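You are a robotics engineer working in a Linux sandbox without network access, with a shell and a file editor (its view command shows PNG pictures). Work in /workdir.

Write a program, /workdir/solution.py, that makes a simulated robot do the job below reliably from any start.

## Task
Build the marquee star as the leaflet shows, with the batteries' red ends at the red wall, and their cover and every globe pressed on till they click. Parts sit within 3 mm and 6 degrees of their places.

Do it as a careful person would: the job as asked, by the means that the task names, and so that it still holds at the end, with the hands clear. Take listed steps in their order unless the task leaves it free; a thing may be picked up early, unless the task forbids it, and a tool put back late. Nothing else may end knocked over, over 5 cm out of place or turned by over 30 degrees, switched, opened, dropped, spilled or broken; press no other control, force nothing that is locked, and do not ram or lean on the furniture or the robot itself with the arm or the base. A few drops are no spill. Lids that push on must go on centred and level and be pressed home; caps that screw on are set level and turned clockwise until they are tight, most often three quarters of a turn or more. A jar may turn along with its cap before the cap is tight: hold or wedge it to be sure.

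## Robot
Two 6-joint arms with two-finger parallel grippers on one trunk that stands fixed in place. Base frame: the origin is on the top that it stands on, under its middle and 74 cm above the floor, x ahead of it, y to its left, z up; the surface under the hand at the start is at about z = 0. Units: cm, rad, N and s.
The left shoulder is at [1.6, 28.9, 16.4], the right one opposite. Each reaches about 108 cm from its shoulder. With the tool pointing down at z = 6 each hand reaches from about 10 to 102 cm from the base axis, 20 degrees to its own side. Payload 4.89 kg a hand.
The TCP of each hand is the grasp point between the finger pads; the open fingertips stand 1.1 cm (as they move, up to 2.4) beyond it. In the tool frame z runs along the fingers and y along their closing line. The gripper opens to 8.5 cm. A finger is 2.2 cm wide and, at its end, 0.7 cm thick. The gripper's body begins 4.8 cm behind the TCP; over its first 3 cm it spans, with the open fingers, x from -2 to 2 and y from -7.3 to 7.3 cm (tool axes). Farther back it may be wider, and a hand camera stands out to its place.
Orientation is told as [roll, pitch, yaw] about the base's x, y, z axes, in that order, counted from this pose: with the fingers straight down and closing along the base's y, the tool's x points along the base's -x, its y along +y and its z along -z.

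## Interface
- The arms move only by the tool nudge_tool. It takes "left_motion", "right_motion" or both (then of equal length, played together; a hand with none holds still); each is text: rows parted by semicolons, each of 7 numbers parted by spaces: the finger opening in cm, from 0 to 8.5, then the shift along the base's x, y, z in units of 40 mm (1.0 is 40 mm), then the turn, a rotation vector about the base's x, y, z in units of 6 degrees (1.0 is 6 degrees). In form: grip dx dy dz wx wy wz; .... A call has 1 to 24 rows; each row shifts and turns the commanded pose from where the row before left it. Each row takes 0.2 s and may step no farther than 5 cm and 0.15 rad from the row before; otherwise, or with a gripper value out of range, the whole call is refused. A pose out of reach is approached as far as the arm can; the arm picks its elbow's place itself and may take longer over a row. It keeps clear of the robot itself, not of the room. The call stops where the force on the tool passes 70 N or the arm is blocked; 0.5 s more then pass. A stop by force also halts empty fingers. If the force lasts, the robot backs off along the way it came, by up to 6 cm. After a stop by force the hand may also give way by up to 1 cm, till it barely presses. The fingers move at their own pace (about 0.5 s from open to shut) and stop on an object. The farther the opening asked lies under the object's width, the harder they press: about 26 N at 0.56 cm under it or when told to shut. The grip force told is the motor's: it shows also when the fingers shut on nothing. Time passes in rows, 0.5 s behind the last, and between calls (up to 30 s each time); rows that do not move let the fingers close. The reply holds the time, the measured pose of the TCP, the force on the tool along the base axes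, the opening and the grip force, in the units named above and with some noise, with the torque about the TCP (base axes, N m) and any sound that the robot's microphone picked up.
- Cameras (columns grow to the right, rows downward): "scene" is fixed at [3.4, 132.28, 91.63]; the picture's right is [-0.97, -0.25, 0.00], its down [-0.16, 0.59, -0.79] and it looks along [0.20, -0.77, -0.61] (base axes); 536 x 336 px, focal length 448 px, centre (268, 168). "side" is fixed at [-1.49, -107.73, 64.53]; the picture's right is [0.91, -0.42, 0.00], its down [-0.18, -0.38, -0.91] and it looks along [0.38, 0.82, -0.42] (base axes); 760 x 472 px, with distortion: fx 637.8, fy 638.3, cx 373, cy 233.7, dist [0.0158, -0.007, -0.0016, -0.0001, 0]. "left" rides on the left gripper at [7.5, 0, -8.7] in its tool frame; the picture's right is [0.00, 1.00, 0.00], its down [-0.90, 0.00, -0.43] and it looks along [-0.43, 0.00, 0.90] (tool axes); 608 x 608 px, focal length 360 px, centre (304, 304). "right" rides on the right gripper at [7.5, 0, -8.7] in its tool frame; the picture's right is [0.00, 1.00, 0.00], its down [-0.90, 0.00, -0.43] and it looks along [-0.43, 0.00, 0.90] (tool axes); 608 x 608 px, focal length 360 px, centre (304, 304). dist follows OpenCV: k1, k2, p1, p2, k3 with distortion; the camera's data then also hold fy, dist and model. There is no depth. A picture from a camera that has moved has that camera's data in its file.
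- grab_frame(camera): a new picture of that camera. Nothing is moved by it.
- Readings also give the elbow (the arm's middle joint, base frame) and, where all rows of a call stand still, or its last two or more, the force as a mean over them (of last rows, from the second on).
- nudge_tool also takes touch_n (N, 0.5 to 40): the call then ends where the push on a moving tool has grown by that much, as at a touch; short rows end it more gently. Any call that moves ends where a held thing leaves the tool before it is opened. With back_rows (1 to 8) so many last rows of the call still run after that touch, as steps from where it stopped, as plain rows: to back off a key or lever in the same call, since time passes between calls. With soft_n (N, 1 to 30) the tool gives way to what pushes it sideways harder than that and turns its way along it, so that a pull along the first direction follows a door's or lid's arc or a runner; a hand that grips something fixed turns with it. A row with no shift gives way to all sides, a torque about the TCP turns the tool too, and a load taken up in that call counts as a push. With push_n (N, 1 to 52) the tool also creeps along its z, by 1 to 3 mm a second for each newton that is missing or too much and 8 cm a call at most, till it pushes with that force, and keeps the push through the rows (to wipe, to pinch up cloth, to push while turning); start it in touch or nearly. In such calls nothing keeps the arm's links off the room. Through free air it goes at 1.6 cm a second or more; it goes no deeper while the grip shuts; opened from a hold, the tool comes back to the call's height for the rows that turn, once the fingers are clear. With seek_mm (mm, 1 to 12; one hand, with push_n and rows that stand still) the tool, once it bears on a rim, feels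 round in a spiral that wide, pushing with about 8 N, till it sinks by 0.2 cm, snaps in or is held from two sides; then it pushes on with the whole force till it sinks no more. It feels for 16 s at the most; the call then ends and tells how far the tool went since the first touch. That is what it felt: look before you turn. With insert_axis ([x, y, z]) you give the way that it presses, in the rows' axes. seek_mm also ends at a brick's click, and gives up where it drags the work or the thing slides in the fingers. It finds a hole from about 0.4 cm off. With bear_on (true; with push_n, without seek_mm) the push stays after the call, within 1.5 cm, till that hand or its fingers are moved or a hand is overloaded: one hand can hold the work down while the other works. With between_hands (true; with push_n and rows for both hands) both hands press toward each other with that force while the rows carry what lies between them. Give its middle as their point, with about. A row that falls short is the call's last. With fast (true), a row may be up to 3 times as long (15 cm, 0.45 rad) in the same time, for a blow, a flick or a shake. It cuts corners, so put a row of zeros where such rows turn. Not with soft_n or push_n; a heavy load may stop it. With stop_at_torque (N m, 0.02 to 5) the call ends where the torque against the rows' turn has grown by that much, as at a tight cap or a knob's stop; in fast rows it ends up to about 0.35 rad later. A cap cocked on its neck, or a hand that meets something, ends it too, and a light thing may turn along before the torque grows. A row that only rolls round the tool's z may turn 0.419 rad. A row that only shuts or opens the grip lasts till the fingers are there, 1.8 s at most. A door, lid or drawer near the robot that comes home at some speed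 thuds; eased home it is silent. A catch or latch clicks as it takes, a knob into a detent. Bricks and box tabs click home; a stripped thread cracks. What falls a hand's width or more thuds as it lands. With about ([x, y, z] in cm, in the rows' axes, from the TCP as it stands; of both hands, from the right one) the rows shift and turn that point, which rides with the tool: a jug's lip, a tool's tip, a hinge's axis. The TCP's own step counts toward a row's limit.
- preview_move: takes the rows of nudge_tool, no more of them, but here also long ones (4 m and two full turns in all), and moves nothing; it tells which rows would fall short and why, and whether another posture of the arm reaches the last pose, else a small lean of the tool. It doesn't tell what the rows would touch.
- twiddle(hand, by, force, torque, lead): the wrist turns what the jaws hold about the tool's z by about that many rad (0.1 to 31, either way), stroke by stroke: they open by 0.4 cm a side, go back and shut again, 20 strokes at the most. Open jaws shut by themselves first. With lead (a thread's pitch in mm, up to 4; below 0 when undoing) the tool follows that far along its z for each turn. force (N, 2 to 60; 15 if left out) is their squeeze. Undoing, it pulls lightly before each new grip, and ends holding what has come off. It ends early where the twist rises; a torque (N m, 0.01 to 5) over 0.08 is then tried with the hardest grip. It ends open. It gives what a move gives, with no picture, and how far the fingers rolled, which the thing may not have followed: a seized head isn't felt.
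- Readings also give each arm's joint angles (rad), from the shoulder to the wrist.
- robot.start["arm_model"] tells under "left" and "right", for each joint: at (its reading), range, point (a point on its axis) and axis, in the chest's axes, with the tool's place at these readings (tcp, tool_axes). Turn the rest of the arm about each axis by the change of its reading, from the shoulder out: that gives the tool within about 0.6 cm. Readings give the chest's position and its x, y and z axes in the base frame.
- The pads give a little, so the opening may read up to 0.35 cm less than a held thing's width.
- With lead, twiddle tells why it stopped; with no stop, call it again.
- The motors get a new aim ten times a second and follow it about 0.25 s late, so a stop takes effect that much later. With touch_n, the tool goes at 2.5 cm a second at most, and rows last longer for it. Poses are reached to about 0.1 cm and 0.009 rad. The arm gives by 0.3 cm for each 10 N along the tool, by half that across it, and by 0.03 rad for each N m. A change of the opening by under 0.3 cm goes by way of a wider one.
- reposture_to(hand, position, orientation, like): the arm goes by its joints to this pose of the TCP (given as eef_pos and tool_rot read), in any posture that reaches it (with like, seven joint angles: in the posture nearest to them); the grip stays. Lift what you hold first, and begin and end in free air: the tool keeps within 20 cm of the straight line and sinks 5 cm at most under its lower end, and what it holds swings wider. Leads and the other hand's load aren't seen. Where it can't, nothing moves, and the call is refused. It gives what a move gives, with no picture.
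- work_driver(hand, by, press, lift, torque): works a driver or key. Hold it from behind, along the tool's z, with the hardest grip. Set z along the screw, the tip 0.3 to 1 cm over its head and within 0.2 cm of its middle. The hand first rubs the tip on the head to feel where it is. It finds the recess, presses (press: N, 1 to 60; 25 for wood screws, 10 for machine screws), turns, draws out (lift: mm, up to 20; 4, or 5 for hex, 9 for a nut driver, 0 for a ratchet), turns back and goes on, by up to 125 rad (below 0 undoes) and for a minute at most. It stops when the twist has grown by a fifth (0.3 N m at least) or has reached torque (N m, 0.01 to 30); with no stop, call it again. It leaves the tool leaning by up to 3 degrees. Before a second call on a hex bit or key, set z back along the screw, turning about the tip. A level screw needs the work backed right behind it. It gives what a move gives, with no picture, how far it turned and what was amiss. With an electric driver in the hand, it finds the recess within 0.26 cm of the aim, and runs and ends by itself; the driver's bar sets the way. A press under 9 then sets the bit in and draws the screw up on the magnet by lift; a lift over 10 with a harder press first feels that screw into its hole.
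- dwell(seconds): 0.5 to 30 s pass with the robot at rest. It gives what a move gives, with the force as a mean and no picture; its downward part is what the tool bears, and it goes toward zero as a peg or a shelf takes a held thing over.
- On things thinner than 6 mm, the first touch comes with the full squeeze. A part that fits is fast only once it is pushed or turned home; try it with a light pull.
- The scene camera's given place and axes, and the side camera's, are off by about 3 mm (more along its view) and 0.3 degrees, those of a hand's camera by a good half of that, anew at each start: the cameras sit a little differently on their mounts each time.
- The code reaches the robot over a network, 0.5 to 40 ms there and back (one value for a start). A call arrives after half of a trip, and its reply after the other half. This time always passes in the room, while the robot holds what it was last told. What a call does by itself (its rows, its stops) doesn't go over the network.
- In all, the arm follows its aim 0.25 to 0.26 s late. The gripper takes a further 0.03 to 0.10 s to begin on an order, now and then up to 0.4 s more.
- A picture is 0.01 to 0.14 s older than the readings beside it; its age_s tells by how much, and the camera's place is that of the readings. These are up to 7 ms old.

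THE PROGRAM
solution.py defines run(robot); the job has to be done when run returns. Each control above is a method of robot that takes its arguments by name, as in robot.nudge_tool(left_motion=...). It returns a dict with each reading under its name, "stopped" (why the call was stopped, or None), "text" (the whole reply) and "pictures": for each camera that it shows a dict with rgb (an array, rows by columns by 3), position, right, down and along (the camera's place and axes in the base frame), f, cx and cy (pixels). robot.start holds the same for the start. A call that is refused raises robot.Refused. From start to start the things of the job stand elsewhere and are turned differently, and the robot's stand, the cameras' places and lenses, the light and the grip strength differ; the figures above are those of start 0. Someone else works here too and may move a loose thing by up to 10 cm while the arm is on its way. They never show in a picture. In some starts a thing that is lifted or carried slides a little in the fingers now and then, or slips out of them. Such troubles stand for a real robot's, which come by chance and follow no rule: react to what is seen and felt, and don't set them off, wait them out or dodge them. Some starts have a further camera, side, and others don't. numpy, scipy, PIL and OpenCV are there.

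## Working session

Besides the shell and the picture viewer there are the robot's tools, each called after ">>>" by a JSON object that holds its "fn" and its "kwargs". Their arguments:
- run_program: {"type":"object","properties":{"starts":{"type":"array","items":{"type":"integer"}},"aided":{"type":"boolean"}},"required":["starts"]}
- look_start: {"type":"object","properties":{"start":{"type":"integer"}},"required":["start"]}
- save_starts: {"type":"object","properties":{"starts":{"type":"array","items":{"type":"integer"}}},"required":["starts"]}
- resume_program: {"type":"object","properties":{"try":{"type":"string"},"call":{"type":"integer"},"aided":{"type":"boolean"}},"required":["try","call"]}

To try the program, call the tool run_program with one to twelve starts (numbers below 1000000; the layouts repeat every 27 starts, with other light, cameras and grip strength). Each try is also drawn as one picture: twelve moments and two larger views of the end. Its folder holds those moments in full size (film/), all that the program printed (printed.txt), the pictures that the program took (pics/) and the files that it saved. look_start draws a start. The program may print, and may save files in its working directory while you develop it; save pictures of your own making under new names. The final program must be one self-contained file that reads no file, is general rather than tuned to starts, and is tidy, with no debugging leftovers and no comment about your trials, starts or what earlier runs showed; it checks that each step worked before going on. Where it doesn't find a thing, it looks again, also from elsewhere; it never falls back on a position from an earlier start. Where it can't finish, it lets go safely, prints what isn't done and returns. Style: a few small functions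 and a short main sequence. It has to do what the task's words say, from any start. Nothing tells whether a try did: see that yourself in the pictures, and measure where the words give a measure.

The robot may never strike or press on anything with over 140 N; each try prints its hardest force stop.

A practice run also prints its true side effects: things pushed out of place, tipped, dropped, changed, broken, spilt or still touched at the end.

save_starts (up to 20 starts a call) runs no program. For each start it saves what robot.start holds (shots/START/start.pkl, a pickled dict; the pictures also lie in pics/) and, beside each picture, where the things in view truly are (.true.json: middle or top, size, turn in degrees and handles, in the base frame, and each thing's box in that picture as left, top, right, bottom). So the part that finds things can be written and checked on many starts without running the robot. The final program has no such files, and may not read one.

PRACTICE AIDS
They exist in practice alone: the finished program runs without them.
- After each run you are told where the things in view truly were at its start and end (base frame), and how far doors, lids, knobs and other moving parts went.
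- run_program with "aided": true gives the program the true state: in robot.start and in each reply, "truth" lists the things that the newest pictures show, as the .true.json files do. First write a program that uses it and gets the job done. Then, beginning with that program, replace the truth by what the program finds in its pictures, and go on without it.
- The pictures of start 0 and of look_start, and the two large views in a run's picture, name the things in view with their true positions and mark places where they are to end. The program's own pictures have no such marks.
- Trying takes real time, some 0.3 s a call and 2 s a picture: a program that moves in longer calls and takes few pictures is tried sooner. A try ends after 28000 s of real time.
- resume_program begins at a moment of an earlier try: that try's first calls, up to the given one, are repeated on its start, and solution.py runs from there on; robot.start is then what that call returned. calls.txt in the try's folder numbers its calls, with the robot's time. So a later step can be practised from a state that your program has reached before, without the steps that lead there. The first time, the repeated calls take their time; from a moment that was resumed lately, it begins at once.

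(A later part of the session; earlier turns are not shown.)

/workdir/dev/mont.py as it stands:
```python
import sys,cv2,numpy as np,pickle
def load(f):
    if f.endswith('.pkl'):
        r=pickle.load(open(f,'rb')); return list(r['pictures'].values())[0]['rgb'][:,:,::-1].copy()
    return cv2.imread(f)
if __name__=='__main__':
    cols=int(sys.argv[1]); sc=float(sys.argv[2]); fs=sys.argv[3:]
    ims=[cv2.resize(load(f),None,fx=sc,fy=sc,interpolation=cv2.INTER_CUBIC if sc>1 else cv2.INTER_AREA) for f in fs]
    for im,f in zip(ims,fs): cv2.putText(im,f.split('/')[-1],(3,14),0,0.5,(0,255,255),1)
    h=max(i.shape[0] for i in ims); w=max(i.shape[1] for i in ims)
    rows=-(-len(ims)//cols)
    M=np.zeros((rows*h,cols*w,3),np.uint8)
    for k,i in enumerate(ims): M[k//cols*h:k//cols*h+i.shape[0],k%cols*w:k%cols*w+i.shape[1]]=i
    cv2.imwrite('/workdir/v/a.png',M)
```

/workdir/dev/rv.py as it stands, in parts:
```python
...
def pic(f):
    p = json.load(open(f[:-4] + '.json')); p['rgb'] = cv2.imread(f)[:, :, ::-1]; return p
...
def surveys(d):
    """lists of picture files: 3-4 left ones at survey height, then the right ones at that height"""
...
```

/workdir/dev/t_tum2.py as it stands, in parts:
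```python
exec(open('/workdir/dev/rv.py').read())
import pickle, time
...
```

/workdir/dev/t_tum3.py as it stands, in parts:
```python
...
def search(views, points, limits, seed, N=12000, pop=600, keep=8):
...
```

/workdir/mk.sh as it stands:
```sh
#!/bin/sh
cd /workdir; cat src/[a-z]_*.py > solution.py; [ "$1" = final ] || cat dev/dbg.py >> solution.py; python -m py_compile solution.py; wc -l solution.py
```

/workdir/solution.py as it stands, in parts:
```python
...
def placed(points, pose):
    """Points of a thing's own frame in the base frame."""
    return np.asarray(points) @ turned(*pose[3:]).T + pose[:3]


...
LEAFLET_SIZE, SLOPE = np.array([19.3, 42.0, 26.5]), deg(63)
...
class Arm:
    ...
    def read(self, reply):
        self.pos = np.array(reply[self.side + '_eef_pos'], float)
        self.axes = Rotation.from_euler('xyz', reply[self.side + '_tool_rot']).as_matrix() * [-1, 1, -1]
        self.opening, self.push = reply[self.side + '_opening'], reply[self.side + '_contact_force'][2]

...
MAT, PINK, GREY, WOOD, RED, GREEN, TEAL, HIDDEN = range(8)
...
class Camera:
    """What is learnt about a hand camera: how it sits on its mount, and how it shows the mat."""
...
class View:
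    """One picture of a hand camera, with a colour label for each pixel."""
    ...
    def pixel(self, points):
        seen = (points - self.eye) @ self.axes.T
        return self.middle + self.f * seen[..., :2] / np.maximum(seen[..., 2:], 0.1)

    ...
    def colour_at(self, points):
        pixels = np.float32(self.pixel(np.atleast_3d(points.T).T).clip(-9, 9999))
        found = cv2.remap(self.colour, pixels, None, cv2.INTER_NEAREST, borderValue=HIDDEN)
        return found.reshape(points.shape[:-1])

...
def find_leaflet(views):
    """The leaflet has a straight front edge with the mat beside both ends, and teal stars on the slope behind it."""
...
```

```bash
cd /workdir && for d in runs/042_*; do echo == $d; grep -E "TROUBLE|SAID|END|SHORT" $d/trace.txt | cut -c1-190; done; for s in 418 421; do echo == $s; grep -B42 "does not go home" runs/042_start$s/trace.txt | cut -c1-330; done
```

```text
== runs/042_start417
 567  803 END pics 45 real 1433
== runs/042_start418
 334  502 TROUBLE the fingers missed the white globe
 561  819 TROUBLE the white globe does not go home
 843 1234 END pics 87 real 2264
== runs/042_start419
 555  786 END pics 45 real 1478
== runs/042_start420
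 628  928 END pics 48 real 1621
== runs/042_start421
 807  948 TROUBLE the pink globe does not go home
 950 1187 END pics 70 real 2207
== runs/042_start422
  51   87 TROUBLE the fingers missed the battery
 667  957 END pics 63 real 1640
== runs/042_start423
 175  262 TROUBLE the cover left the fingers
 749 1099 END pics 69 real 1870
== runs/042_start424
  98  147 TROUBLE the battery left the fingers
 177  275 TROUBLE the battery left the fingers
 238  393 TROUBLE the battery left the fingers
 771 1186 END pics 93 real 1921
== runs/042_start425
 596  827 END pics 46 real 1525
== runs/042_start426
  61   89 TROUBLE the fingers missed the battery
 704  974 END pics 63 real 1696
== runs/042_start427
  53   88 TROUBLE the fingers missed the battery
 642  940 END pics 61 real 1608
== runs/042_start428
 354  522 TROUBLE the white globe left the fingers
 739  995 END pics 63 real 1713
== 418
 410  636    nudge r {'touch_n': 2} [ 40.21 -36.12   3.44] F [0.2 0.1 0.7] op 2.44 stopped in row 14 (right hand): the force on the tool changed by as mu 
 413  638   choose grip a white globe cost 0.04 [ 40.   -36.     3.47 -18.     0.     0.  ] clear 9.00 [ 40.   -36.     2.05 312.     0.  ] q1.00 ready
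 416  640   choose grip a white globe cost 0.01 [ 39.95 -36.01   3.61 -15.     0.     0.  ] clear 9.00 [ 39.95 -36.01   2.19   0.     0.  ] q1.00 ready
 418  646    nudge r {'touch_n': 6} [ 39.95 -36.07   4.83] F [-0.3  0.3 -0.5] op 3.7  
 419  648    nudge r {'touch_n': 3} [ 39.94 -36.07   3.64] F [-0.3 -0.1  0.1] op 3.7  
 420  649    shut 2.46 [ 39.93 -36.07   3.64]
 424  655   held [-0.08  0.1   1.51] change [-0.08  0.1   0.09] turn -0.00 q0.98/1 pitch 0.4
 424  655   rim 1 [33.2  13.01  4.72 -0.17  0.  ] moved [-0.   -0.   -0.04] q0.97
 425  655   seat [31.59  7.96  7.51 44.83  0.    0.  ]
 426  658    nudge r {'touch_n': 6} [31.65  7.97  8.99] F [-0.1  0.  -0.1] op 2.46  
 442  675   lower True +0.05,-0.01,-0.0 z1.36/-1 | +0.06,+0.02,-0.0 z1.27/0 | -0.07,-0.01,-0.0 z1.15/0 | -0.05,-0.02,-0.0 z1.02/-0 | +0.05,-0.01,-0.0 z0.88/-0 | +0.05,+0.01,-0.0 z0.73/0 | +0.05,-0.02,-0.0 z0.65/1 | -0.01,-0.03,-0.0 z0.49/1 | +0.01,-0.02,-0.1 z0.34/0 | -0.02,-0.05,-0.1 z0.24/0 | -0.00,-0.02,-0.1 z0.15/1 | +0.01,-
 442  675   pressed True off [-0.02 -0.03 -0.  ] yaw -0.14
 445  679 STEP 8 white globe real 1140
 446  679   choose grip a white globe cost 7.27 [ 47.47 -11.43   3.03 -35.57 -45.     0.  ] clear 0.13 [ 47.93 -11.75   1.57 144.43  73.  ] q0.83 RELAY lean [28.  0.] w2.50 rest 2.0
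 460  700   choose grip a white globe cost 0.23 [ 48.04 -11.88   3.26  75.     0.     0.  ] clear 0.57 [ 48.04 -11.88   1.84   0.     0.  ] q0.98 ready
 462  712    nudge r {'touch_n': 6} [ 48.01 -11.87   4.45] F [ 0.4 -0.8 -0.8] op 3.67  
 463  714    nudge r {'touch_n': 3} [ 48.05 -11.85   3.18] F [-0.7  0.6 -0.7] op 3.67  
 464  715    shut 2.51 [ 48.04 -11.85   3.23]
 468  720   held [-0.05  0.12  1.69] change [-0.05  0.12  0.27] turn 0.00 q0.76/15 pitch -0.2
 468  720   rim 1 [33.19 13.03  4.72 -0.17  0.  ] moved [-0.    0.02  0.  ] q0.96
 469  720   seat [37.43  9.85  7.69 44.83  0.    0.  ]
 470  722    nudge r {'touch_n': 6} [37.38  9.84  9.14] F [ 0.2 -0.8  0.3] op 2.51  
 488  742   lower True +0.03,-0.00,+0.1 z1.34/0 | +0.01,+0.02,+0.0 z1.21/-0 | +0.05,+0.01,+0.0 z1.12/-0 | -0.04,+0.01,+0.0 z1.03/-1 | -0.07,-0.01,-0.3 z0.82/1 | +0.02,+0.03,-0.3 z0.71/-0 | +0.04,+0.01,+0.2 z0.63/0 | -0.05,-0.01,+0.2 z0.46/0 | -0.05,+0.02,-0.1 z0.35/0 | -0.03,-0.01,-0.1 z0.25/-1 | -0.04,-0.00,-0.1 z0.18/1 | -0.02
 488  742   pressed False off [0.04 0.17 0.1 ] yaw -0.14
 492  745   held [-0.05  0.1   1.69] change [-0.01 -0.02 -0.  ] turn 0.00 q0.76/15 pitch -0.6
 492  745   rim 1 [33.21 13.04  4.72 -0.14  0.  ] moved [0.02 0.01 0.03] q0.96
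 493  745   seat [37.43  9.87  7.69 44.86  0.    0.  ]
 494  747    nudge r {'touch_n': 6} [37.46  9.9   9.22] F [0.4 0.7 0.4] op 2.51  
 512  767   lower True +0.05,+0.04,-0.2 z1.38/-0 | +0.03,+0.04,-0.2 z1.28/0 | -0.09,-0.07,+0.3 z1.18/1 | -0.09,-0.05,-0.0 z1.01/-0 | +0.02,+0.06,-0.0 z0.90/-0 | +0.01,-0.00,-0.0 z0.74/0 | -0.01,-0.01,-0.0 z0.63/0 | +0.00,-0.00,-0.0 z0.54/1 | +0.00,-0.02,-0.0 z0.43/0 | +0.00,-0.02,-0.0 z0.28/-0 | +0.00,+0.01,-0.0 z0.19/1 | +0.00,
 512  767   pressed False off [-0.01  0.14  0.1 ] yaw -0.00
 516  770   held [-0.03  0.05  1.65] change [ 0.02 -0.05 -0.04] turn 0.00 q0.76/15 pitch -0.9
 516  770   rim 1 [33.22 13.01  4.72 -0.16  0.  ] moved [ 0.   -0.03 -0.02] q0.96
 517  770   seat [37.41  9.89  7.65 44.84  0.    0.  ]
 518  772    nudge r {'touch_n': 6} [37.42  9.88  9.08] F [ 0.   0.3 -0.8] op 2.51  
 536  792   lower True -0.00,-0.00,+0.1 z1.35/0 | -0.00,-0.00,+0.1 z1.26/-0 | +0.03,+0.07,+0.1 z1.10/1 | +0.03,+0.07,+0.1 z0.99/-1 | +0.01,+0.01,+0.1 z0.82/-0 | -0.00,-0.00,+0.1 z0.69/1 | +0.02,+0.01,-0.4 z0.60/0 | -0.00,+0.01,+0.0 z0.51/0 | +0.02,-0.03,+0.0 z0.42/-1 | -0.08,-0.00,+0.0 z0.27/0 | -0.08,-0.00,+0.0 z0.19/1 | -0.07,
 536  792   pressed False off [-0.    0.17  0.15] yaw 0.08
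 540  795   held [-0.01  0.11  1.66] change [0.02 0.06 0.  ] turn 0.00 q0.76/15 pitch -0.5
 540  795   rim 1 [33.22 13.02  4.72 -0.16  0.  ] moved [ 0.    0.01 -0.  ] q0.97
 541  795   seat [37.47  9.87  7.66 44.84  0.    0.  ]
 542  797    nudge r {'touch_n': 6} [37.42  9.87  9.14] F [ 0.4 -0.2  0. ] op 2.51  
 561  819   lower True -0.08,+0.01,+0.1 z1.38/0 | +0.01,-0.00,+0.1 z1.29/1 | +0.05,-0.00,+0.1 z1.11/0 | +0.04,+0.01,+0.1 z1.02/0 | +0.06,+0.04,-0.4 z0.85/0 | -0.01,-0.04,+0.0 z0.75/0 | -0.05,-0.04,+0.0 z0.63/0 | -0.03,-0.05,+0.0 z0.52/0 | -0.02,+0.02,+0.0 z0.41/1 | -0.01,+0.02,+0.0 z0.30/0 | -0.02,+0.02,+0.0 z0.21/1 | +0.07,+0.0
 561  819   pressed False off [0.21 0.13 0.12] yaw 0.02
 561  819 TROUBLE the white globe does not go home
== 421
 649  778   seat [23.96  9.1   7.34 62.6   0.    0.  ]
 650  780    nudge r {'touch_n': 6} [23.9   9.22  8.88] F [-0.1 -0.4  0.9] op 2.41  
 666  798   lower True +0.06,-0.02,+0.0 z1.39/0 | -0.04,-0.06,+0.0 z1.27/-0 | -0.02,-0.05,+0.0 z1.13/0 | -0.00,-0.02,+0.0 z0.98/-0 | -0.00,-0.02,+0.0 z0.98/-0 | +0.10,+0.07,+0.0 z0.83/1 | -0.01,-0.03,+0.0 z0.67/0 | -0.02,-0.05,+0.0 z0.60/-0 | -0.03,-0.03,+0.0 z0.43/-0 | +0.02,+0.03,+0.0 z0.28/-0 | -0.00,+0.04,+0.0 z0.17/0 | +0.0
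 666  798   pressed True off [-0.03  0.02 -0.03] yaw 0.03
 669  801 STEP 12 pink globe real 1446
 681  801   choose grip a pink globe cost 4.10 [ 15.15 -33.48   3.49  30.    36.     0.  ] clear 9.00 [ 14.79 -33.68   2.03   0.     0.  ] q0.98 RELAY lean [36.  0.] w2.50 rest 2.0
 695  807   choose grip a pink globe cost 3.27 [ 15.18 -33.47   3.55  30.    36.     0.  ] clear 9.00 [ 14.82 -33.67   2.1    0.     0.  ] q1.00 RELAY lean [36.  0.] w2.50 rest 2.0
 698  814    nudge r {'touch_n': 6} [ 15.87 -33.08   4.53] F [ 0.2 -0.4 -0.6] op 3.67  
 699  816    nudge r {'touch_n': 3} [ 15.22 -33.37   3.5 ] F [-0.1 -0.1  0. ] op 3.67  
 700  817    shut 2.39 [ 15.22 -33.37   3.49]
 702  819   choose put the pink globe down cost 0.60 [ 43.4  -31.96   3.51   6.    36.     0.  ] clear 7.77 [ 43.   -32.     2.05 336.     0.  ] q1.00 RELAY lean [36.  0.] w2.50 rest 2.0
 705  828    nudge r {'touch_n': 6} [ 43.47 -31.89   4.72] F [-0.1  0.2 -0.5] op 2.39  
 706  832    nudge r {'touch_n': 2} [ 43.45 -31.89   3.42] F [0.4 0.1 0.5] op 2.39 stopped in row 15 (right hand): the force on the tool changed by as mu 
 709  835   choose grip a pink globe cost 0.07 [ 43.   -32.     3.47  -9.     0.     0.  ] clear 9.00 [ 43.   -32.     2.05 336.     0.  ] q1.00 ready
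 712  839   choose grip a pink globe cost 0.01 [ 42.78 -31.93   3.46   0.     0.     0.  ] clear 9.00 [ 42.78 -31.93   2.04   0.     0.  ] q1.00 ready
 714  845    nudge r {'touch_n': 6} [ 42.74 -31.82   4.62] F [ 0.5 -0.5  0.4] op 3.67  
 715  847    nudge r {'touch_n': 3} [ 42.79 -31.74   3.36] F [-0.6 -0.5  1.1] op 3.67  
 716  848    shut 2.47 [ 42.78 -31.74   3.36]
 720  854   held [ 0.05 -0.21  0.96] change [ 0.05 -0.21 -0.46] turn 0.00 q0.98/1 pitch 0.6
 720  854   rim 1 [32.57  3.45  4.72  2.5   0.  ] moved [ 0.04  0.03 -0.1 ] q1.00
 721  854   seat [24.41 -2.77  6.96 47.5   0.    0.  ]
 722  857    nudge r {'touch_n': 6} [24.45 -2.79  8.29] F [-0.3  0.1  0.7] op 2.47  
 740  877   lower True -0.01,+0.08,-0.1 z1.25/0 | -0.03,+0.08,-0.1 z1.08/0 | -0.04,+0.08,-0.1 z0.98/-0 | +0.03,-0.02,-0.0 z0.86/0 | +0.02,-0.00,-0.0 z0.77/1 | -0.02,+0.04,-0.1 z0.64/1 | -0.03,+0.01,-0.0 z0.49/0 | +0.01,-0.01,-0.1 z0.41/1 | +0.03,-0.03,-0.1 z0.32/1 | +0.02,-0.05,-0.1 z0.25/1 | +0.02,-0.05,-0.1 z0.14/3 | +0.03,-0.
 740  877   pressed False off [ 0.13 -0.01  0.01] yaw -0.12
 744  880   held [ 0.18 -0.13  0.9 ] change [ 0.14  0.08 -0.07] turn 0.00 q0.90/1 pitch 2.5
 744  880   rim 1 [32.58  3.42  4.72  2.42  0.  ] moved [ 0.01 -0.04 -0.08] q0.94
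 745  880   seat [24.56 -2.74  6.9  47.42  0.    0.  ]
 746  882    nudge r {'touch_n': 6} [24.66 -2.76  8.24] F [-0.8 -1.1  0.5] op 2.47  
 762  900   lower True +0.02,-0.03,-0.0 z1.35/-0 | +0.02,-0.01,-0.0 z1.17/-0 | +0.01,+0.00,-0.0 z1.07/0 | -0.04,-0.05,-0.0 z0.93/0 | -0.02,-0.05,-0.0 z0.81/0 | -0.09,+0.02,-0.0 z0.73/-0 | -0.03,-0.03,-0.0 z0.57/-0 | +0.01,-0.02,-0.0 z0.44/0 | -0.01,-0.04,-0.0 z0.36/1 | -0.03,-0.01,-0.0 z0.25/2 | -0.03,-0.01,-0.0 z0.20/6 | -0.01,
 762  900   pressed False off [ 0.01 -0.02  0.09] yaw -0.04
 766  903   held [ 0.24 -0.12  0.84] change [ 0.05  0.01 -0.06] turn 0.00 q0.92/1 pitch 3.1
 766  903   rim 1 [32.59  3.43  4.72  2.5   0.  ] moved [0.01 0.01 0.08] q1.00
 767  903   seat [24.62 -2.71  6.84 47.5   0.    0.  ]
 768  905    nudge r {'touch_n': 6} [24.56 -2.62  8.31] F [ 1.   0.2 -1.5] op 2.47  
 784  923   lower True -0.03,+0.09,-0.1 z1.31/1 | +0.04,-0.04,-0.1 z1.15/-1 | +0.06,-0.02,-0.1 z1.01/0 | +0.05,-0.03,+0.4 z0.89/-0 | -0.02,+0.05,-0.1 z0.80/1 | +0.02,-0.02,-0.1 z0.73/1 | -0.06,-0.01,-0.0 z0.53/1 | -0.02,-0.02,-0.1 z0.43/0 | -0.01,-0.05,+0.4 z0.29/2 | -0.00,-0.05,+0.4 z0.28/4 | -0.00,-0.05,+0.4 z0.25/6 | +0.01,-0
 784  923   pressed False off [0.07 0.02 0.09] yaw 0.40
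 788  926   held [ 0.32 -0.    0.87] change [0.09 0.12 0.03] turn 0.00 q0.88/15 pitch 8.2
 788  926   rim 1 [32.59  3.45  4.72  2.45  0.  ] moved [ 0.    0.02 -0.05] q1.00
 789  926   seat [24.76 -2.7   6.87 47.45  0.    0.  ]
 790  929    nudge r {'touch_n': 6} [24.77 -2.75  8.43] F [ 0.1  0.6 -0.6] op 2.43  
 807  948   lower True -0.04,+0.03,+0.0 z1.39/-0 | +0.10,+0.02,+0.0 z1.21/-1 | +0.07,+0.05,+0.0 z1.04/-0 | -0.01,-0.00,+0.0 z0.93/-0 | -0.02,-0.00,+0.0 z0.79/-0 | -0.02,-0.00,+0.0 z0.72/0 | -0.00,-0.00,+0.0 z0.60/0 | +0.02,-0.06,-0.1 z0.47/0 | -0.04,+0.01,-0.1 z0.38/0 | -0.04,-0.01,-0.1 z0.26/1 | -0.03,-0.01,-0.1 z0.21/4 | -0.02
 807  948   pressed False off [0.03 0.02 0.04] yaw -0.07
 807  948 TROUBLE the pink globe does not go home
```

View /workdir/runs/042_start421/film.png

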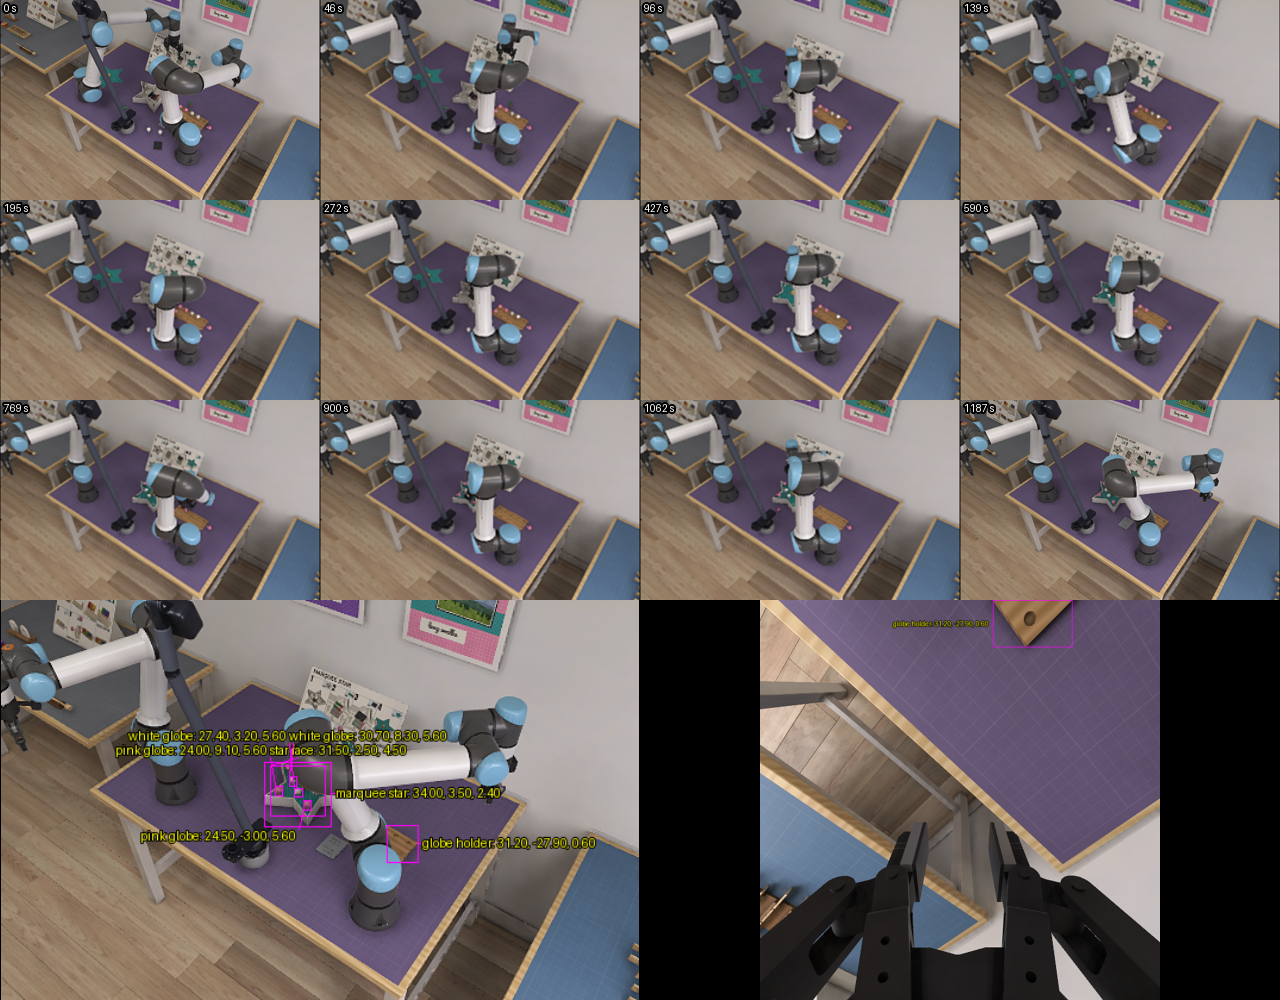

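```bash
cd /workdir && cat dev/picof.py; ls runs/042_start421/pics/*.png | tail -4; for s in 418 421; do grep -B42 "does not go home" runs/042_start$s/trace.txt | grep lower | tail -4 | rev | cut -c1-260 | rev; done; grep -A14 "does not go home" runs/042_start418/trace.txt | cut -c1-250;  grep -A22 "does not go home" runs/042_start421/trace.txt | cut -c1-200
```

```text
import sys, glob, os
d=sys.argv[1]
grabs=[int(l.split()[0]) for l in open(d+'/calls.txt') if 'grab_frame' in l]
pics=sorted([f for f in glob.glob(d+'/pics/*.png') if not os.path.basename(f).startswith('000_') and ('left' in os.path.basename(f) or 'right' in os.path.basename(f))], key=lambda f:int(os.path.basename(f).split('_')[0]))
for c in sys.argv[2:]:
    c=int(c); print(pics[max(i for i,g in enumerate(grabs) if g<=c)], end=' ')
runs/042_start421/pics/933_right.png
runs/042_start421/pics/957_right.png
runs/042_start421/pics/976_right.png
runs/042_start421/pics/985_right.png
 561  819 TROUBLE the white globe does not go home
 562  819   choose put the white globe down cost 0.56 [47.04  2.89  3.71 27.    0.    0.  ] clear 3.11 [ 47.     3.     2.05 312.     0.  ] q1.00 ready
 565  826    nudge r {'touch_n': 6} [47.06  2.96  4.92] F [ 0.   0.1 -0.6] op 2.51  
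 566  831    nudge r {'touch_n': 2} [47.06  2.88  3.16] F [-0.3 -0.5  0.9] op 2.51 stopped in row 20 (right hand): the force on the tool changed by as mu 
 620  922   rim 3 [33.21 13.01  4.72 -0.13  0.  ] moved [ 0.21  0.01 -0.13] q0.96 [-0.03  0.15 -0.24 -0.05  0.03  0.14]
 620  922   leaflet [57.   11.77  0.   -2.    0.  ] wall 78.5 star [33.21 13.01  0.   -0.13  0.  ] real 1645
 620  922   loose pink  [ 53.6 -25.4   1.9   0.    0. ] 0.98; pink  [ 32.7 -21.6   2.4   0.    0. ] 1.00; pink  [45.4 -7.7  2.2  0.   0. ] 1.00; pink  [51.9 -9.4  2.3  0.   0. ] 1.00; pink  [32.7 -7.   2.6  0.   0. ] 1.00; white [45.2  1.7  1.5 50.5 
 621  922   choose grip a white globe cost 3.97 [45.42  1.92  2.93 50.48 27.    0.  ] clear 0.91 [45.23  1.7   1.47 50.48 73.  ] q0.85 RELAY lean [-46.   0.] w2.50 rest 2.0
 625  939   choose grip a white globe cost 3.51 [45.43  1.92  2.92 51.63 27.    0.  ] clear 0.88 [45.25  1.69  1.45 51.63 73.  ] q0.92 RELAY lean [-46.   0.] w2.50 rest 2.0
 628  947    nudge r {'touch_n': 6} [45.72  2.29  3.97] F [-1.1  0.5  0.1] op 3.73  
 629  949    nudge r {'touch_n': 3} [45.46  1.9   2.94] F [0.5 0.2 0.2] op 3.73  
 630  950    shut 2.47 [45.46  1.9   2.96]
 632  952   choose put the white globe down cost 0.66 [ 46.8  -16.46   2.75 -24.   -46.     0.  ] clear 0.87 [ 48.   -17.     2.05 336.     0.  ] q1.00 RELAY lean [-46.   0.] w2.50 rest 2.0
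 635  962    nudge r {'touch_n': 6} [ 46.83 -16.48   4.05] F [0.1 0.4 0.9] op 2.47  
 636  965    nudge r {'touch_n': 2} [ 46.83 -16.47   2.81] F [-0.6  0.3  1.2] op 2.47 stopped in row 14 (right hand): the force on the tool changed by as mu 
 807  948 TROUBLE the pink globe does not go home
 808  948   choose put the pink globe down cost 0.21 [16.1   3.31  2.92 72.    0.    0.  ] clear 2.23 [16.    3.    2.05 72.    0.  ] q1.00 ready
 811  955    nudge r {'touch_n': 6} [16.04  3.2   3.91] F [-0.9  0.6 -0.2] op 2.41  
 812  958    nudge r {'touch_n': 2} [16.05  3.17  3.04] F [-0.2  0.2  0.9] op 2.41 stopped in row 12 (right hand): the force on the tool changed by as mu 
 866 1051   rim 3 [32.55  3.44  4.72  2.52  0.  ] moved [ 0.05 -0.06 -0.48] q0.96 [ 0.1   0.   -0.53  0.07 -0.04  0.02]
 866 1051   leaflet [52.25  6.25  0.    0.    0.  ] wall 73.5 star [32.55  3.44  0.    2.52  0.  ] real 1974
 866 1051   loose pink  [ 31.1 -43.    1.5 -83.9  73. ] 0.96; pink  [15.9  2.8  2.1  0.   0. ] 1.00
 867 1051   choose grip a pink globe cost 0.33 [15.94  2.75  3.49 60.    0.    0.  ] clear 2.37 [15.94  2.75  2.07  0.    0.  ] q1.00 ready
 870 1067   choose grip a pink globe cost 0.00 [15.95  2.76  3.5  60.    0.    0.  ] clear 2.36 [15.95  2.76  2.08  0.    0.  ] q1.00 ready
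 872 1074    nudge r {'touch_n': 6} [15.92  2.81  4.66] F [-0.1 -0.8  0.8] op 3.69  
 873 1076    nudge r {'touch_n': 3} [15.93  2.85  3.41] F [ 0.4 -0.6  0.8] op 3.69  
 874 1077    shut 2.46 [15.9   2.88  3.43]
 878 1082   held [ 0.12 -0.03  1.2 ] change [ 0.12 -0.03 -0.22] turn 0.00 q1.00/1 pitch -0.8
 878 1082   rim 1 [32.59  3.46  4.72  2.42  0.  ] moved [ 0.03  0.02 -0.09] q1.00
 879 1082   seat [24.6  -2.82  7.2  47.42  0.    0.  ]
 880 1084    nudge r {'touch_n': 6} [24.47 -2.76  8.72] F [-0.5  0.1  0.3] op 2.46  
 895 1101   lower True +0.01,+0.06,-0.3 z1.31/1 | -0.00,+0.07,-0.3 z1.20/-0 | +0.01,+0.05,-0.3 z1.06/1 | -0.00,-0.00,+0.2 z0.98/0 | +0.01,-0.01,+0.2 z0.90/0 | -0.02,-0.02,-0.3 z0.71/-0 | -0.02,-0.02,+
 895 1101   pressed True off [-0.01 -0.01  0.02] yaw -0.33
 898 1104 STEP 13 pink globe real 2072
 899 1104   choose grip a pink globe cost 4.01 [ 31.18 -43.52   2.98 -83.92  45.     0.  ] clear 1.69 [ 31.12 -42.97   1.52 -83.92  73.  ] q0.96 RELAY lean [-28.   0.] w2.50 rest 2.0
 903 1112   choose grip a pink globe cost 3.24 [ 31.2  -43.59   2.83 -85.21  45.     0.  ] clear 1.72 [ 31.15 -43.04   1.37 -85.21  73.  ] q0.98 RELAY lean [-28.   0.] w2.50 rest 2.0
 906 1119    nudge r {'touch_n': 6} [ 31.35 -44.37   3.76] F [ 0.  -0.9  0.9] op 3.73  
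 907 1121    nudge r {'touch_n': 3} [ 31.28 -43.57   2.77] F [ 0.5 -0.4  1.2] op 3.73  bash: rev: command not found
bash: rev: command not found
bash: rev: command not found
bash: rev: command not found
```

```bash
cd /workdir && for s in 418 421; do grep -B42 "does not go home" runs/042_start$s/trace.txt | grep lower | tail -4 | awk '{print substr($0, length($0)-230)}'; done; python dev/mont.py 3 0.8 $(python dev/picof.py runs/042_start418 452 460 468) $(python dev/picof.py runs/042_start421 720 788 940)
```

```text
.1 z0.25/-1 | -0.04,-0.00,-0.1 z0.18/1 | -0.02,+0.12,-0.1 z0.13/4 | -0.02,+0.08,-0.1 z0.13/4 | -0.01,+0.07,-0.1 z0.12/9 | +0.01,+0.14,-0.1 z0.11/12 | +0.03,+0.17,-0.1 z0.10/14 | +0.02,+0.19,-0.1 z0.11/15 | +0.04,+0.17,-0.1 z0.10/18
.0 z0.28/-0 | +0.00,+0.01,-0.0 z0.19/1 | +0.00,+0.02,-0.0 z0.16/3 | +0.00,+0.05,-0.0 z0.14/4 | +0.01,+0.05,-0.0 z0.12/6 | +0.01,+0.04,-0.0 z0.12/10 | +0.02,+0.13,-0.0 z0.12/13 | +0.02,+0.16,+0.1 z0.11/15 | -0.01,+0.14,-0.0 z0.10/18
.0 z0.27/0 | -0.08,-0.00,+0.0 z0.19/1 | -0.07,+0.03,+0.0 z0.16/5 | -0.00,+0.08,+0.0 z0.18/7 | +0.02,+0.07,+0.0 z0.17/10 | -0.01,+0.08,+0.1 z0.16/12 | +0.01,+0.10,+0.1 z0.16/13 | +0.03,+0.13,+0.1 z0.16/16 | -0.00,+0.17,+0.1 z0.15/17
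.0 z0.21/1 | +0.07,+0.03,+0.0 z0.17/3 | +0.14,+0.09,+0.0 z0.16/7 | +0.13,+0.06,+0.1 z0.16/6 | +0.16,+0.08,+0.1 z0.14/11 | +0.21,+0.11,+0.1 z0.13/13 | +0.20,+0.14,+0.1 z0.13/15 | +0.20,+0.14,+0.1 z0.13/17 | +0.21,+0.13,+0.0 z0.12/19
.1 z0.25/1 | +0.02,-0.05,-0.1 z0.14/3 | +0.03,-0.05,-0.1 z0.12/4 | +0.07,-0.01,-0.1 z0.08/7 | +0.06,-0.01,-0.1 z0.08/11 | +0.09,-0.01,-0.1 z0.06/13 | +0.12,-0.00,-0.1 z0.01/15 | +0.13,-0.01,-0.0 z0.01/16 | +0.13,-0.01,-0.1 z0.01/18
-0.0 z0.44/0 | -0.01,-0.04,-0.0 z0.36/1 | -0.03,-0.01,-0.0 z0.25/2 | -0.03,-0.01,-0.0 z0.20/6 | -0.01,+0.01,-0.0 z0.17/5 | +0.02,-0.01,-0.0 z0.12/8 | -0.01,-0.02,-0.0 z0.12/12 | -0.01,-0.01,-0.0 z0.12/13 | +0.01,-0.02,-0.0 z0.09/19
-0.1 z0.43/0 | -0.01,-0.05,+0.4 z0.29/2 | -0.00,-0.05,+0.4 z0.28/4 | -0.00,-0.05,+0.4 z0.25/6 | +0.01,-0.06,+0.4 z0.16/7 | +0.02,-0.06,+0.4 z0.16/9 | +0.03,-0.04,+0.4 z0.15/12 | +0.05,-0.04,+0.4 z0.13/17 | +0.07,+0.02,+0.4 z0.09/20
0.1 z0.38/0 | -0.04,-0.01,-0.1 z0.26/1 | -0.03,-0.01,-0.1 z0.21/4 | -0.02,-0.01,-0.1 z0.10/6 | -0.02,-0.01,-0.1 z0.07/9 | -0.01,-0.00,-0.1 z0.07/12 | -0.01,-0.00,-0.1 z0.06/16 | -0.00,+0.01,-0.1 z0.06/17 | +0.03,+0.02,-0.1 z0.04/21
```

View /workdir/v/a.png

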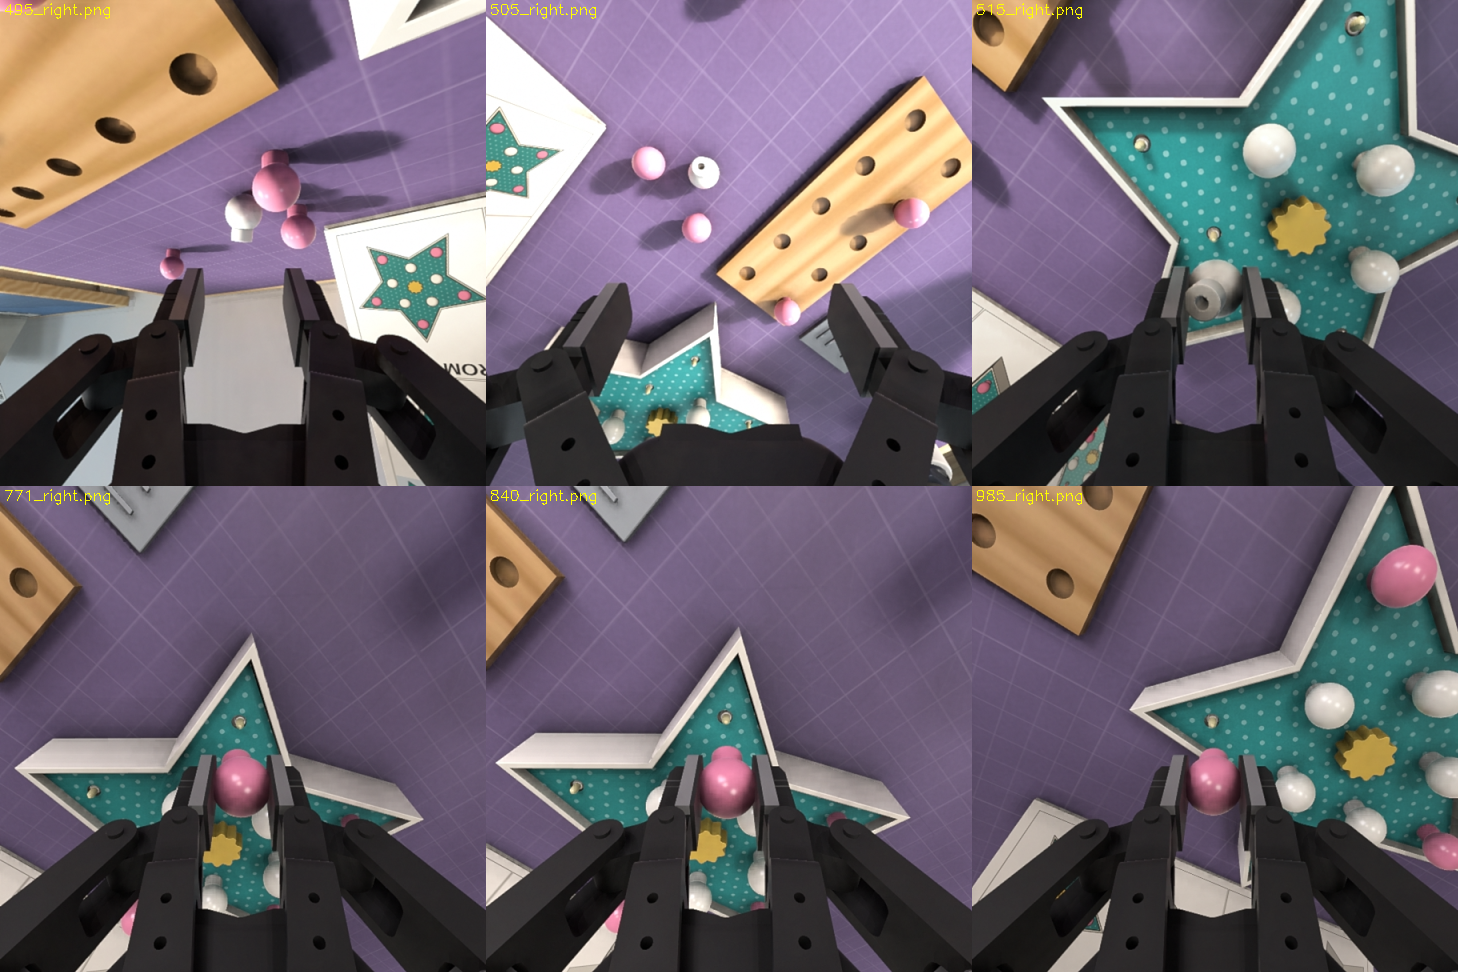

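```bash
cd /workdir && sed -n '1,75p' runs/042_start424/trace.txt | grep -vE "loose|leaflet|lower" | cut -c1-200; echo; grep -B8 -A4 "fingers missed" runs/042_start418/trace.txt | cut -c1-420
```

```text
   0    0 STEP 0 battery real 0
  42   63   rim 9 [22.04  9.99  4.72 17.9   0.  ] moved [ 0.29 -0.01 -0.1 ] q0.98 [-0.15 -0.04 -0.23  0.13  0.08 -0.04]
  43   63   choose grip a battery cost 0.68 [ 39.86   9.59   2.57 104.94   0.     0.  ] clear 1.62 [ 39.86   9.59   0.72 104.94   0.  ] q0.93 ready
  46   80   choose grip a battery cost 0.57 [ 39.81   9.68   2.57 104.81   0.     0.  ] clear 1.51 [ 39.81   9.68   0.73 104.81   0.  ] q0.85 ready
  48   87    nudge r {'touch_n': 6} [39.96  9.68  3.66] F [0.4 0.1 0.8] op 2.68  
  49   89    nudge r {'touch_n': 3} [39.9   9.68  2.58] F [ 0.2  0.3 -0.3] op 2.68  
  50   90    shut 1.44 [39.89  9.68  2.56]
  54   96   held [-0.07 -0.01  1.83] change [-0.07 -0.01 -0.02] turn 0.27 q0.89/1 pitch 0.6
  54   96   rim 1 [22.02 10.01  4.72 89.54  0.  ] moved [-0.03  0.02 -0.36] q0.93
  55   96   seat [21.93  8.68  3.53 -0.73  0.    0.  ]
  56  100    nudge r {'touch_n': 6} [22.02  8.73  5.73] F [-0.4  0.1 -0.9] op 1.44  
  78  125   pressed True off [ 0.05  0.01 -0.05] yaw -0.07
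  81  129 STEP 1 battery real 198
  86  129   choose grip a battery cost 3.93 [ 30.32 -38.36   2.78 -90.3   15.     0.  ] clear 3.21 [ 30.32 -38.05   0.72  89.7    0.  ] q0.96 RELAY lean [15.  0.] w1.45 rest 0.7
  93  135   choose grip a battery cost 3.17 [ 30.31 -38.4    2.78 -90.18  15.     0.  ] clear 3.24 [ 30.31 -38.09   0.73  89.82   0.  ] q0.91 RELAY lean [15.  0.] w1.45 rest 0.7
  95  141    nudge r {'touch_n': 6} [ 30.3  -38.71   3.77] F [-0.1 -0.3  0.2] op 2.69  
  96  144    nudge r {'touch_n': 3} [ 30.24 -38.35   2.78] F [-0.4  0.2  0.5] op 2.69  
  97  144    shut 1.43 [ 30.23 -38.35   2.77]
  98  147    nudge r {} [ 30.1  -39.52  10.84] F [ 0.2 -0.2 -0.7] op 0.01 stopped in row 8 (right hand): the held thing left the tool; the comma 
  98  147 TROUBLE the battery left the fingers
 151  236   rim 3 [21.97 10.01  4.72 17.84  0.  ] moved [ 0.22 -0.24 -0.16] q0.98 [-0.15 -0.04 -0.23  0.13  0.08 -0.04]
 159  236   choose grip a battery cost 4.92 [ 30.29 -41.58   2.78 -91.86  15.     0.  ] clear 6.45 [ 30.35 -39.87   0.73  88.14   0.  ] q0.85 RELAY lean [15.  0.] w1.45 rest 0.7
 170  259   choose grip a battery cost 3.75 [ 30.34 -41.6    2.78 -91.68  15.     0.  ] clear 6.47 [ 30.39 -39.89   0.73  88.32   0.  ] q0.90 RELAY lean [15.  0.] w1.45 rest 0.7
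 172  265    nudge r {'touch_n': 6} [ 30.29 -42.08   4.04] F [-0.4 -0.4 -0.3] op 2.64  
 173  268    nudge r {'touch_n': 3} [ 30.41 -41.57   2.76] F [0.2 0.  0. ] op 2.64  
 174  269    shut 1.41 [ 30.41 -41.57   2.75]
 176  271   choose put the battery down cost 0.81 [ 51.67 -42.36   2.78 -12.    15.     0.  ] clear 5.47 [ 50.   -42.     0.72 168.     0.  ] q1.00 RELAY lean [15.  0.] w1.45 rest 0.7
 177  275    nudge r {} [ 46.77 -43.07  12.62] F [ 0.2  1.  -0.8] op 0.02 stopped in row 16 (right hand): the held thing left the tool; the comm 
 177  275 TROUBLE the battery left the fingers
 228  361   rim 3 [21.98 10.    4.72 17.82  0.  ] moved [-0.27 -0.25 -0.18] q0.97 [-0.15 -0.04 -0.23  0.13  0.08 -0.04]
 229  361   choose grip a battery cost 1.19 [ 40.79 -42.17   2.57 -54.72   0.     0.  ] clear 6.23 [ 40.79 -42.17   0.73 125.28   0.  ] q0.99 ready
 233  382   choose grip a battery cost 0.24 [ 40.82 -42.15   2.57 -54.62   0.     0.  ] clear 6.23 [ 40.82 -42.15   0.73 125.38   0.  ] q0.94 ready
 235  388    nudge r {'touch_n': 6} [ 40.69 -42.06   3.77] F [ 0.1  0.1 -0.2] op 2.64  
 236  390    nudge r {'touch_n': 3} [ 40.78 -42.05   2.44] F [ 0.6 -0.5  0.3] op 2.64  
 237  391    shut 1.44 [ 40.78 -42.05   2.44]
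 238  393    nudge r {} [ 40.71 -42.14  11.9 ] F [-0.3 -0.3  0.3] op 0.0 stopped in row 7 (right hand): the held thing left the tool; the comma 
 238  393 TROUBLE the battery left the fingers
 290  480   rim 3 [21.97 10.    4.72 17.84  0.  ] moved [ 0.22 -0.25 -0.16] q0.98 [-0.15 -0.04 -0.23  0.13  0.08 -0.04]
 291  480   choose grip a battery cost 2.75 [ 40.82 -42.18   2.57 -55.1    0.     0.  ] clear 6.28 [ 40.82 -42.18   0.73 124.9    0.  ] q0.98 ready
 295  504   choose grip a battery cost 1.88 [ 40.81 -42.19   2.57 -55.06   0.     0.  ] clear 6.29 [ 40.81 -42.19   0.73 124.94   0.  ] q0.89 ready
 297  511    nudge r {'touch_n': 6} [ 40.71 -42.19   4.  ] F [-0.5 -0.4 -0.5] op 2.67  
 298  513    nudge r {'touch_n': 3} [ 40.75 -42.19   2.6 ] F [ 0.1 -0.3  0.5] op 2.67  
 299  514    shut 1.46 [ 40.77 -42.12   2.62]
 304  526   held [-0.06  0.06  2.09] change [-0.06  0.06  0.24] turn 0.65 q0.94/1 pitch -1.3
 304  526   rim 1 [21.99 10.01  4.72 89.8   0.  ] moved [ 0.02  0.01 -0.04] q0.97
 305  526   seat [ 22.06  11.42   3.79 179.15   0.     0.  ]
 306  530    nudge r {'touch_n': 6} [21.94 11.31  5.93] F [1.1 0.1 0.4] op 1.46  
 326  553   pressed True off [0.09 0.01 0.11] yaw 0.07
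 329  557 STEP 2 cover real 733
 332  557   choose grip a cover cost 3.88 [ 16.62 -27.77   3.18 109.3   27.     0.  ] clear 4.00 [ 16.87 -28.46   0.44 109.3    0.  ] q1.00 RELAY lean [27.  0.] w1.17 rest 0.3
 337  562   choose grip a cover cost 3.19 [ 16.56 -27.79   3.02 109.27  27.     0.  ] clear 3.85 [ 16.8  -28.49   0.27 109.27   0.  ] q1.00 RELAY lean [27.  0.] w1.17 rest 0.3
 339  569    nudge r {'touch_n': 6} [ 16.27 -27.57   4.14] F [-0.5  0.2  0.7] op 2.33  
 340  572    nudge r {'touch_n': 3} [ 16.52 -28.07   2.87] F [-0.1  0.2  1.1] op 2.33 stopped in row 12 (right hand): the force on the tool changed by as mu 
 342  574    shut 1.18 [ 16.54 -28.09   2.98]
 344  576   choose put the cover down cost 0.80 [ 40.67 -43.3    3.04 -24.    27.     0.  ] clear 7.29 [ 40.  -43.    0.3 336.    0. ] q1.00 RELAY lean [27.  0.] w1.17 rest 0.3
 347  588    nudge r {'touch_n': 6} [ 40.52 -43.35   4.28] F [ 0.8  0.8 -0.3] op 1.18  
 348  591    nudge r {'touch_n': 2} [ 40.69 -43.36   3.01] F [-0.1 -0.9  1. ] op 1.18 stopped in row 13 (right hand): the force on the tool changed by as mu 
 351  594   choose grip a cover cost 0.06 [ 40.  -43.    2.8 -24.    0.    0. ] clear 8.22 [ 40.  -43.    0.3 336.    0. ] q1.00 ready
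 354  596   choose grip a cover cost 0.01 [ 40.26 -43.19   2.73 -24.03   0.     0.  ] clear 8.19 [ 40.26 -43.19   0.23 155.97   0.  ] q1.00 ready
 356  602    nudge r {'touch_n': 6} [ 40.27 -43.21   3.98] F [0.3 0.8 0.7] op 2.4  
 357  605    nudge r {'touch_n': 3} [ 40.26 -43.2    2.66] F [-1.1  0.2  0.7] op 2.4 stopped in row 11 (right hand): the force on the tool changed by as mu 
 359  607    shut 1.2 [ 40.35 -43.14   2.69]
 364  615   held [ 0.05 -0.05  2.72] change [ 0.05 -0.05  0.22] turn -0.01 q0.96/1 pitch 0.2
 364  615   rim 1 [22.02  9.97  4.72 89.77  0.  ] moved [ 0.03 -0.04 -0.03] q0.98
 365  615   seat [22.07 10.01  5.47 -0.21  0.    0.  ]

 322  484   lower True +0.06,+0.05,-0.0 z1.31/0 | -0.03,+0.04,-0.0 z1.20/0 | -0.03,-0.05,-0.0 z1.09/-0 | -0.04,-0.06,-0.0 z0.99/0 | +0.01,+0.02,+0.0 z0.84/-1 | +0.03,+0.01,-0.0 z0.74/1 | +0.01,+0.00,-0.0 z0.63/0 | +0.00,+0.00,-0.0 z0.49/0 | -0.07,+0.02,+0.1 z0.38/0 | +0.03,+0.02,-0.0 z0.30/-1 | +0.02,+0.02,-0.0 z0.12/1 | +0.04,+0.04,-0.0 z0.08/1 | +0.04,+0.06,-0.0 z0.07/4 | +0.04,+0.07,+0.1 z0.06/7 | +0.04,+0.05,-0.0
 322  484   pressed True off [-0.01  0.01 -0.05] yaw 0.04
 325  487 STEP 7 white globe real 768
 326  487   choose grip a white globe cost 1.07 [ 52.45 -18.92   3.63  15.     0.     0.  ] clear 1.91 [ 52.45 -18.92   2.21   0.     0.  ] q0.91 ready
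 329  492   choose grip a white globe cost 0.01 [ 52.59 -18.92   3.64  15.     0.     0.  ] clear 1.93 [ 52.59 -18.92   2.22   0.     0.  ] q1.00 ready
 331  497    nudge r {'touch_n': 6} [ 52.55 -18.92   4.85] F [ 0.4  0.4 -0.4] op 3.69  
 332  500    nudge r {'touch_n': 3} [ 52.51 -18.94   3.62] F [-0.2  0.2  0.5] op 3.69  
 333  501    shut 0.02 [ 52.51 -18.94   3.62]
 334  502 TROUBLE the fingers missed the white globe
 386  590   rim 3 [33.2  13.01  4.72 -0.14  0.  ] moved [ 0.2   0.01 -0.14] q0.97 [-0.03  0.15 -0.24 -0.05  0.03  0.14]
 386  590   leaflet [56.75 12.02  0.   -2.    0.  ] wall 78.5 star [33.2  13.01  0.   -0.14  0.  ] real 951
 386  590   loose pink  [32.8 -7.   2.6  0.   0. ] 1.00; pink  [ 32.8 -21.4   2.3   0.    0. ] 1.00; pink  [45.3 -7.7  2.2  0.   0. ] 1.00; pink  [ 53.6 -25.4   2.    0.    0. ] 1.00; pink  [51.8 -9.5  2.4  0.   0. ] 1.00; white [ 47.8 -11.6   1.    0.    0. ] 0.95; white [ 20.6 -34.2   2.3   0.    0. ] 1.00
 387  590   choose grip a white globe cost 0.78 [ 47.85 -11.56   2.4  -15.     0.     0.  ] clear 0.62 [ 47.85 -11.56   0.98   0.     0.  ] q0.95 ready
```

```bash
cd /workdir && ./mk.sh final && awk 'length>120{print FILENAME": "FNR}' solution.py; python - <<'EOF'
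import ast, re, collections
src = open('/workdir/solution.py').read(); tree = ast.parse(src)
names = set()
for n in ast.walk(tree):
    if isinstance(n, (ast.FunctionDef, ast.ClassDef)): names.add(n.name)
    elif isinstance(n, ast.Name) and isinstance(n.ctx, ast.Store): names.add(n.id)
    elif isinstance(n, ast.Attribute) and isinstance(n.ctx, ast.Store): names.add(n.attr)
    elif isinstance(n, ast.alias): names.add(n.asname or n.name)
c = collections.Counter(re.findall(r'\w+', src))
print('used once:', [n for n in names if c[n] < 2])
print('longest:', sorted([(n.end_lineno - n.lineno + 1, n.name) for n in ast.walk(tree) if isinstance(n, ast.FunctionDef)])[-6:])
print([l for l in src.split('\n') if re.search(r'truth|open\(|pickle|imwrite|print\(|start \d|trial', l)])
EOF
python - <<'EOF'
exec(open('/workdir/dev/rv.py').read())
tiles = []
for d in sorted(glob.glob('/workdir/runs/04[12]_*')):
    cams = {'left': Camera(), 'right': Camera()}
    V = [View(pic(f), cams['left' if 'left' in f else 'right'], 8.5) for f in surveys(d)[0]]
    L = find_leaflet(V)
    s, y = np.mgrid[17:0:-0.11, 21:-21:-0.11]
    P = placed(np.dstack([0.5 + s * np.cos(SLOPE), y, s * np.sin(SLOPE)]), L.pose)
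    out = np.zeros(P.shape, np.uint8)
    for v in sorted(V, key=lambda v: (v.colour_at(P) != HIDDEN).mean()):
        ok = v.colour_at(P) != HIDDEN
        out[ok] = np.uint8(cv2.remap(v.rgb, np.float32(v.pixel(P)), None, cv2.INTER_LINEAR))[ok][:, ::-1]
    tiles.append(cv2.putText(out, d[-3:], (2, 14), 0, 0.5, (0, 0, 255), 1))
cv2.imwrite('/workdir/v/a.png', np.vstack([np.hstack(tiles[i:i + 4]) for i in range(0, 24, 4)]))
EOF
```

```text
1305 solution.py
used once: ['run']
longest: [(22, 'dark_plates'), (22, 'note'), (23, 'send'), (24, 'insert'), (28, 'grasps'), (32, 'fit')]
["            print(f'Fitting a {step.name}: {trouble}.')", "    print('Not fitted: ' + ', '.join(missing) + '.' if missing else 'The star is built.')"]
```

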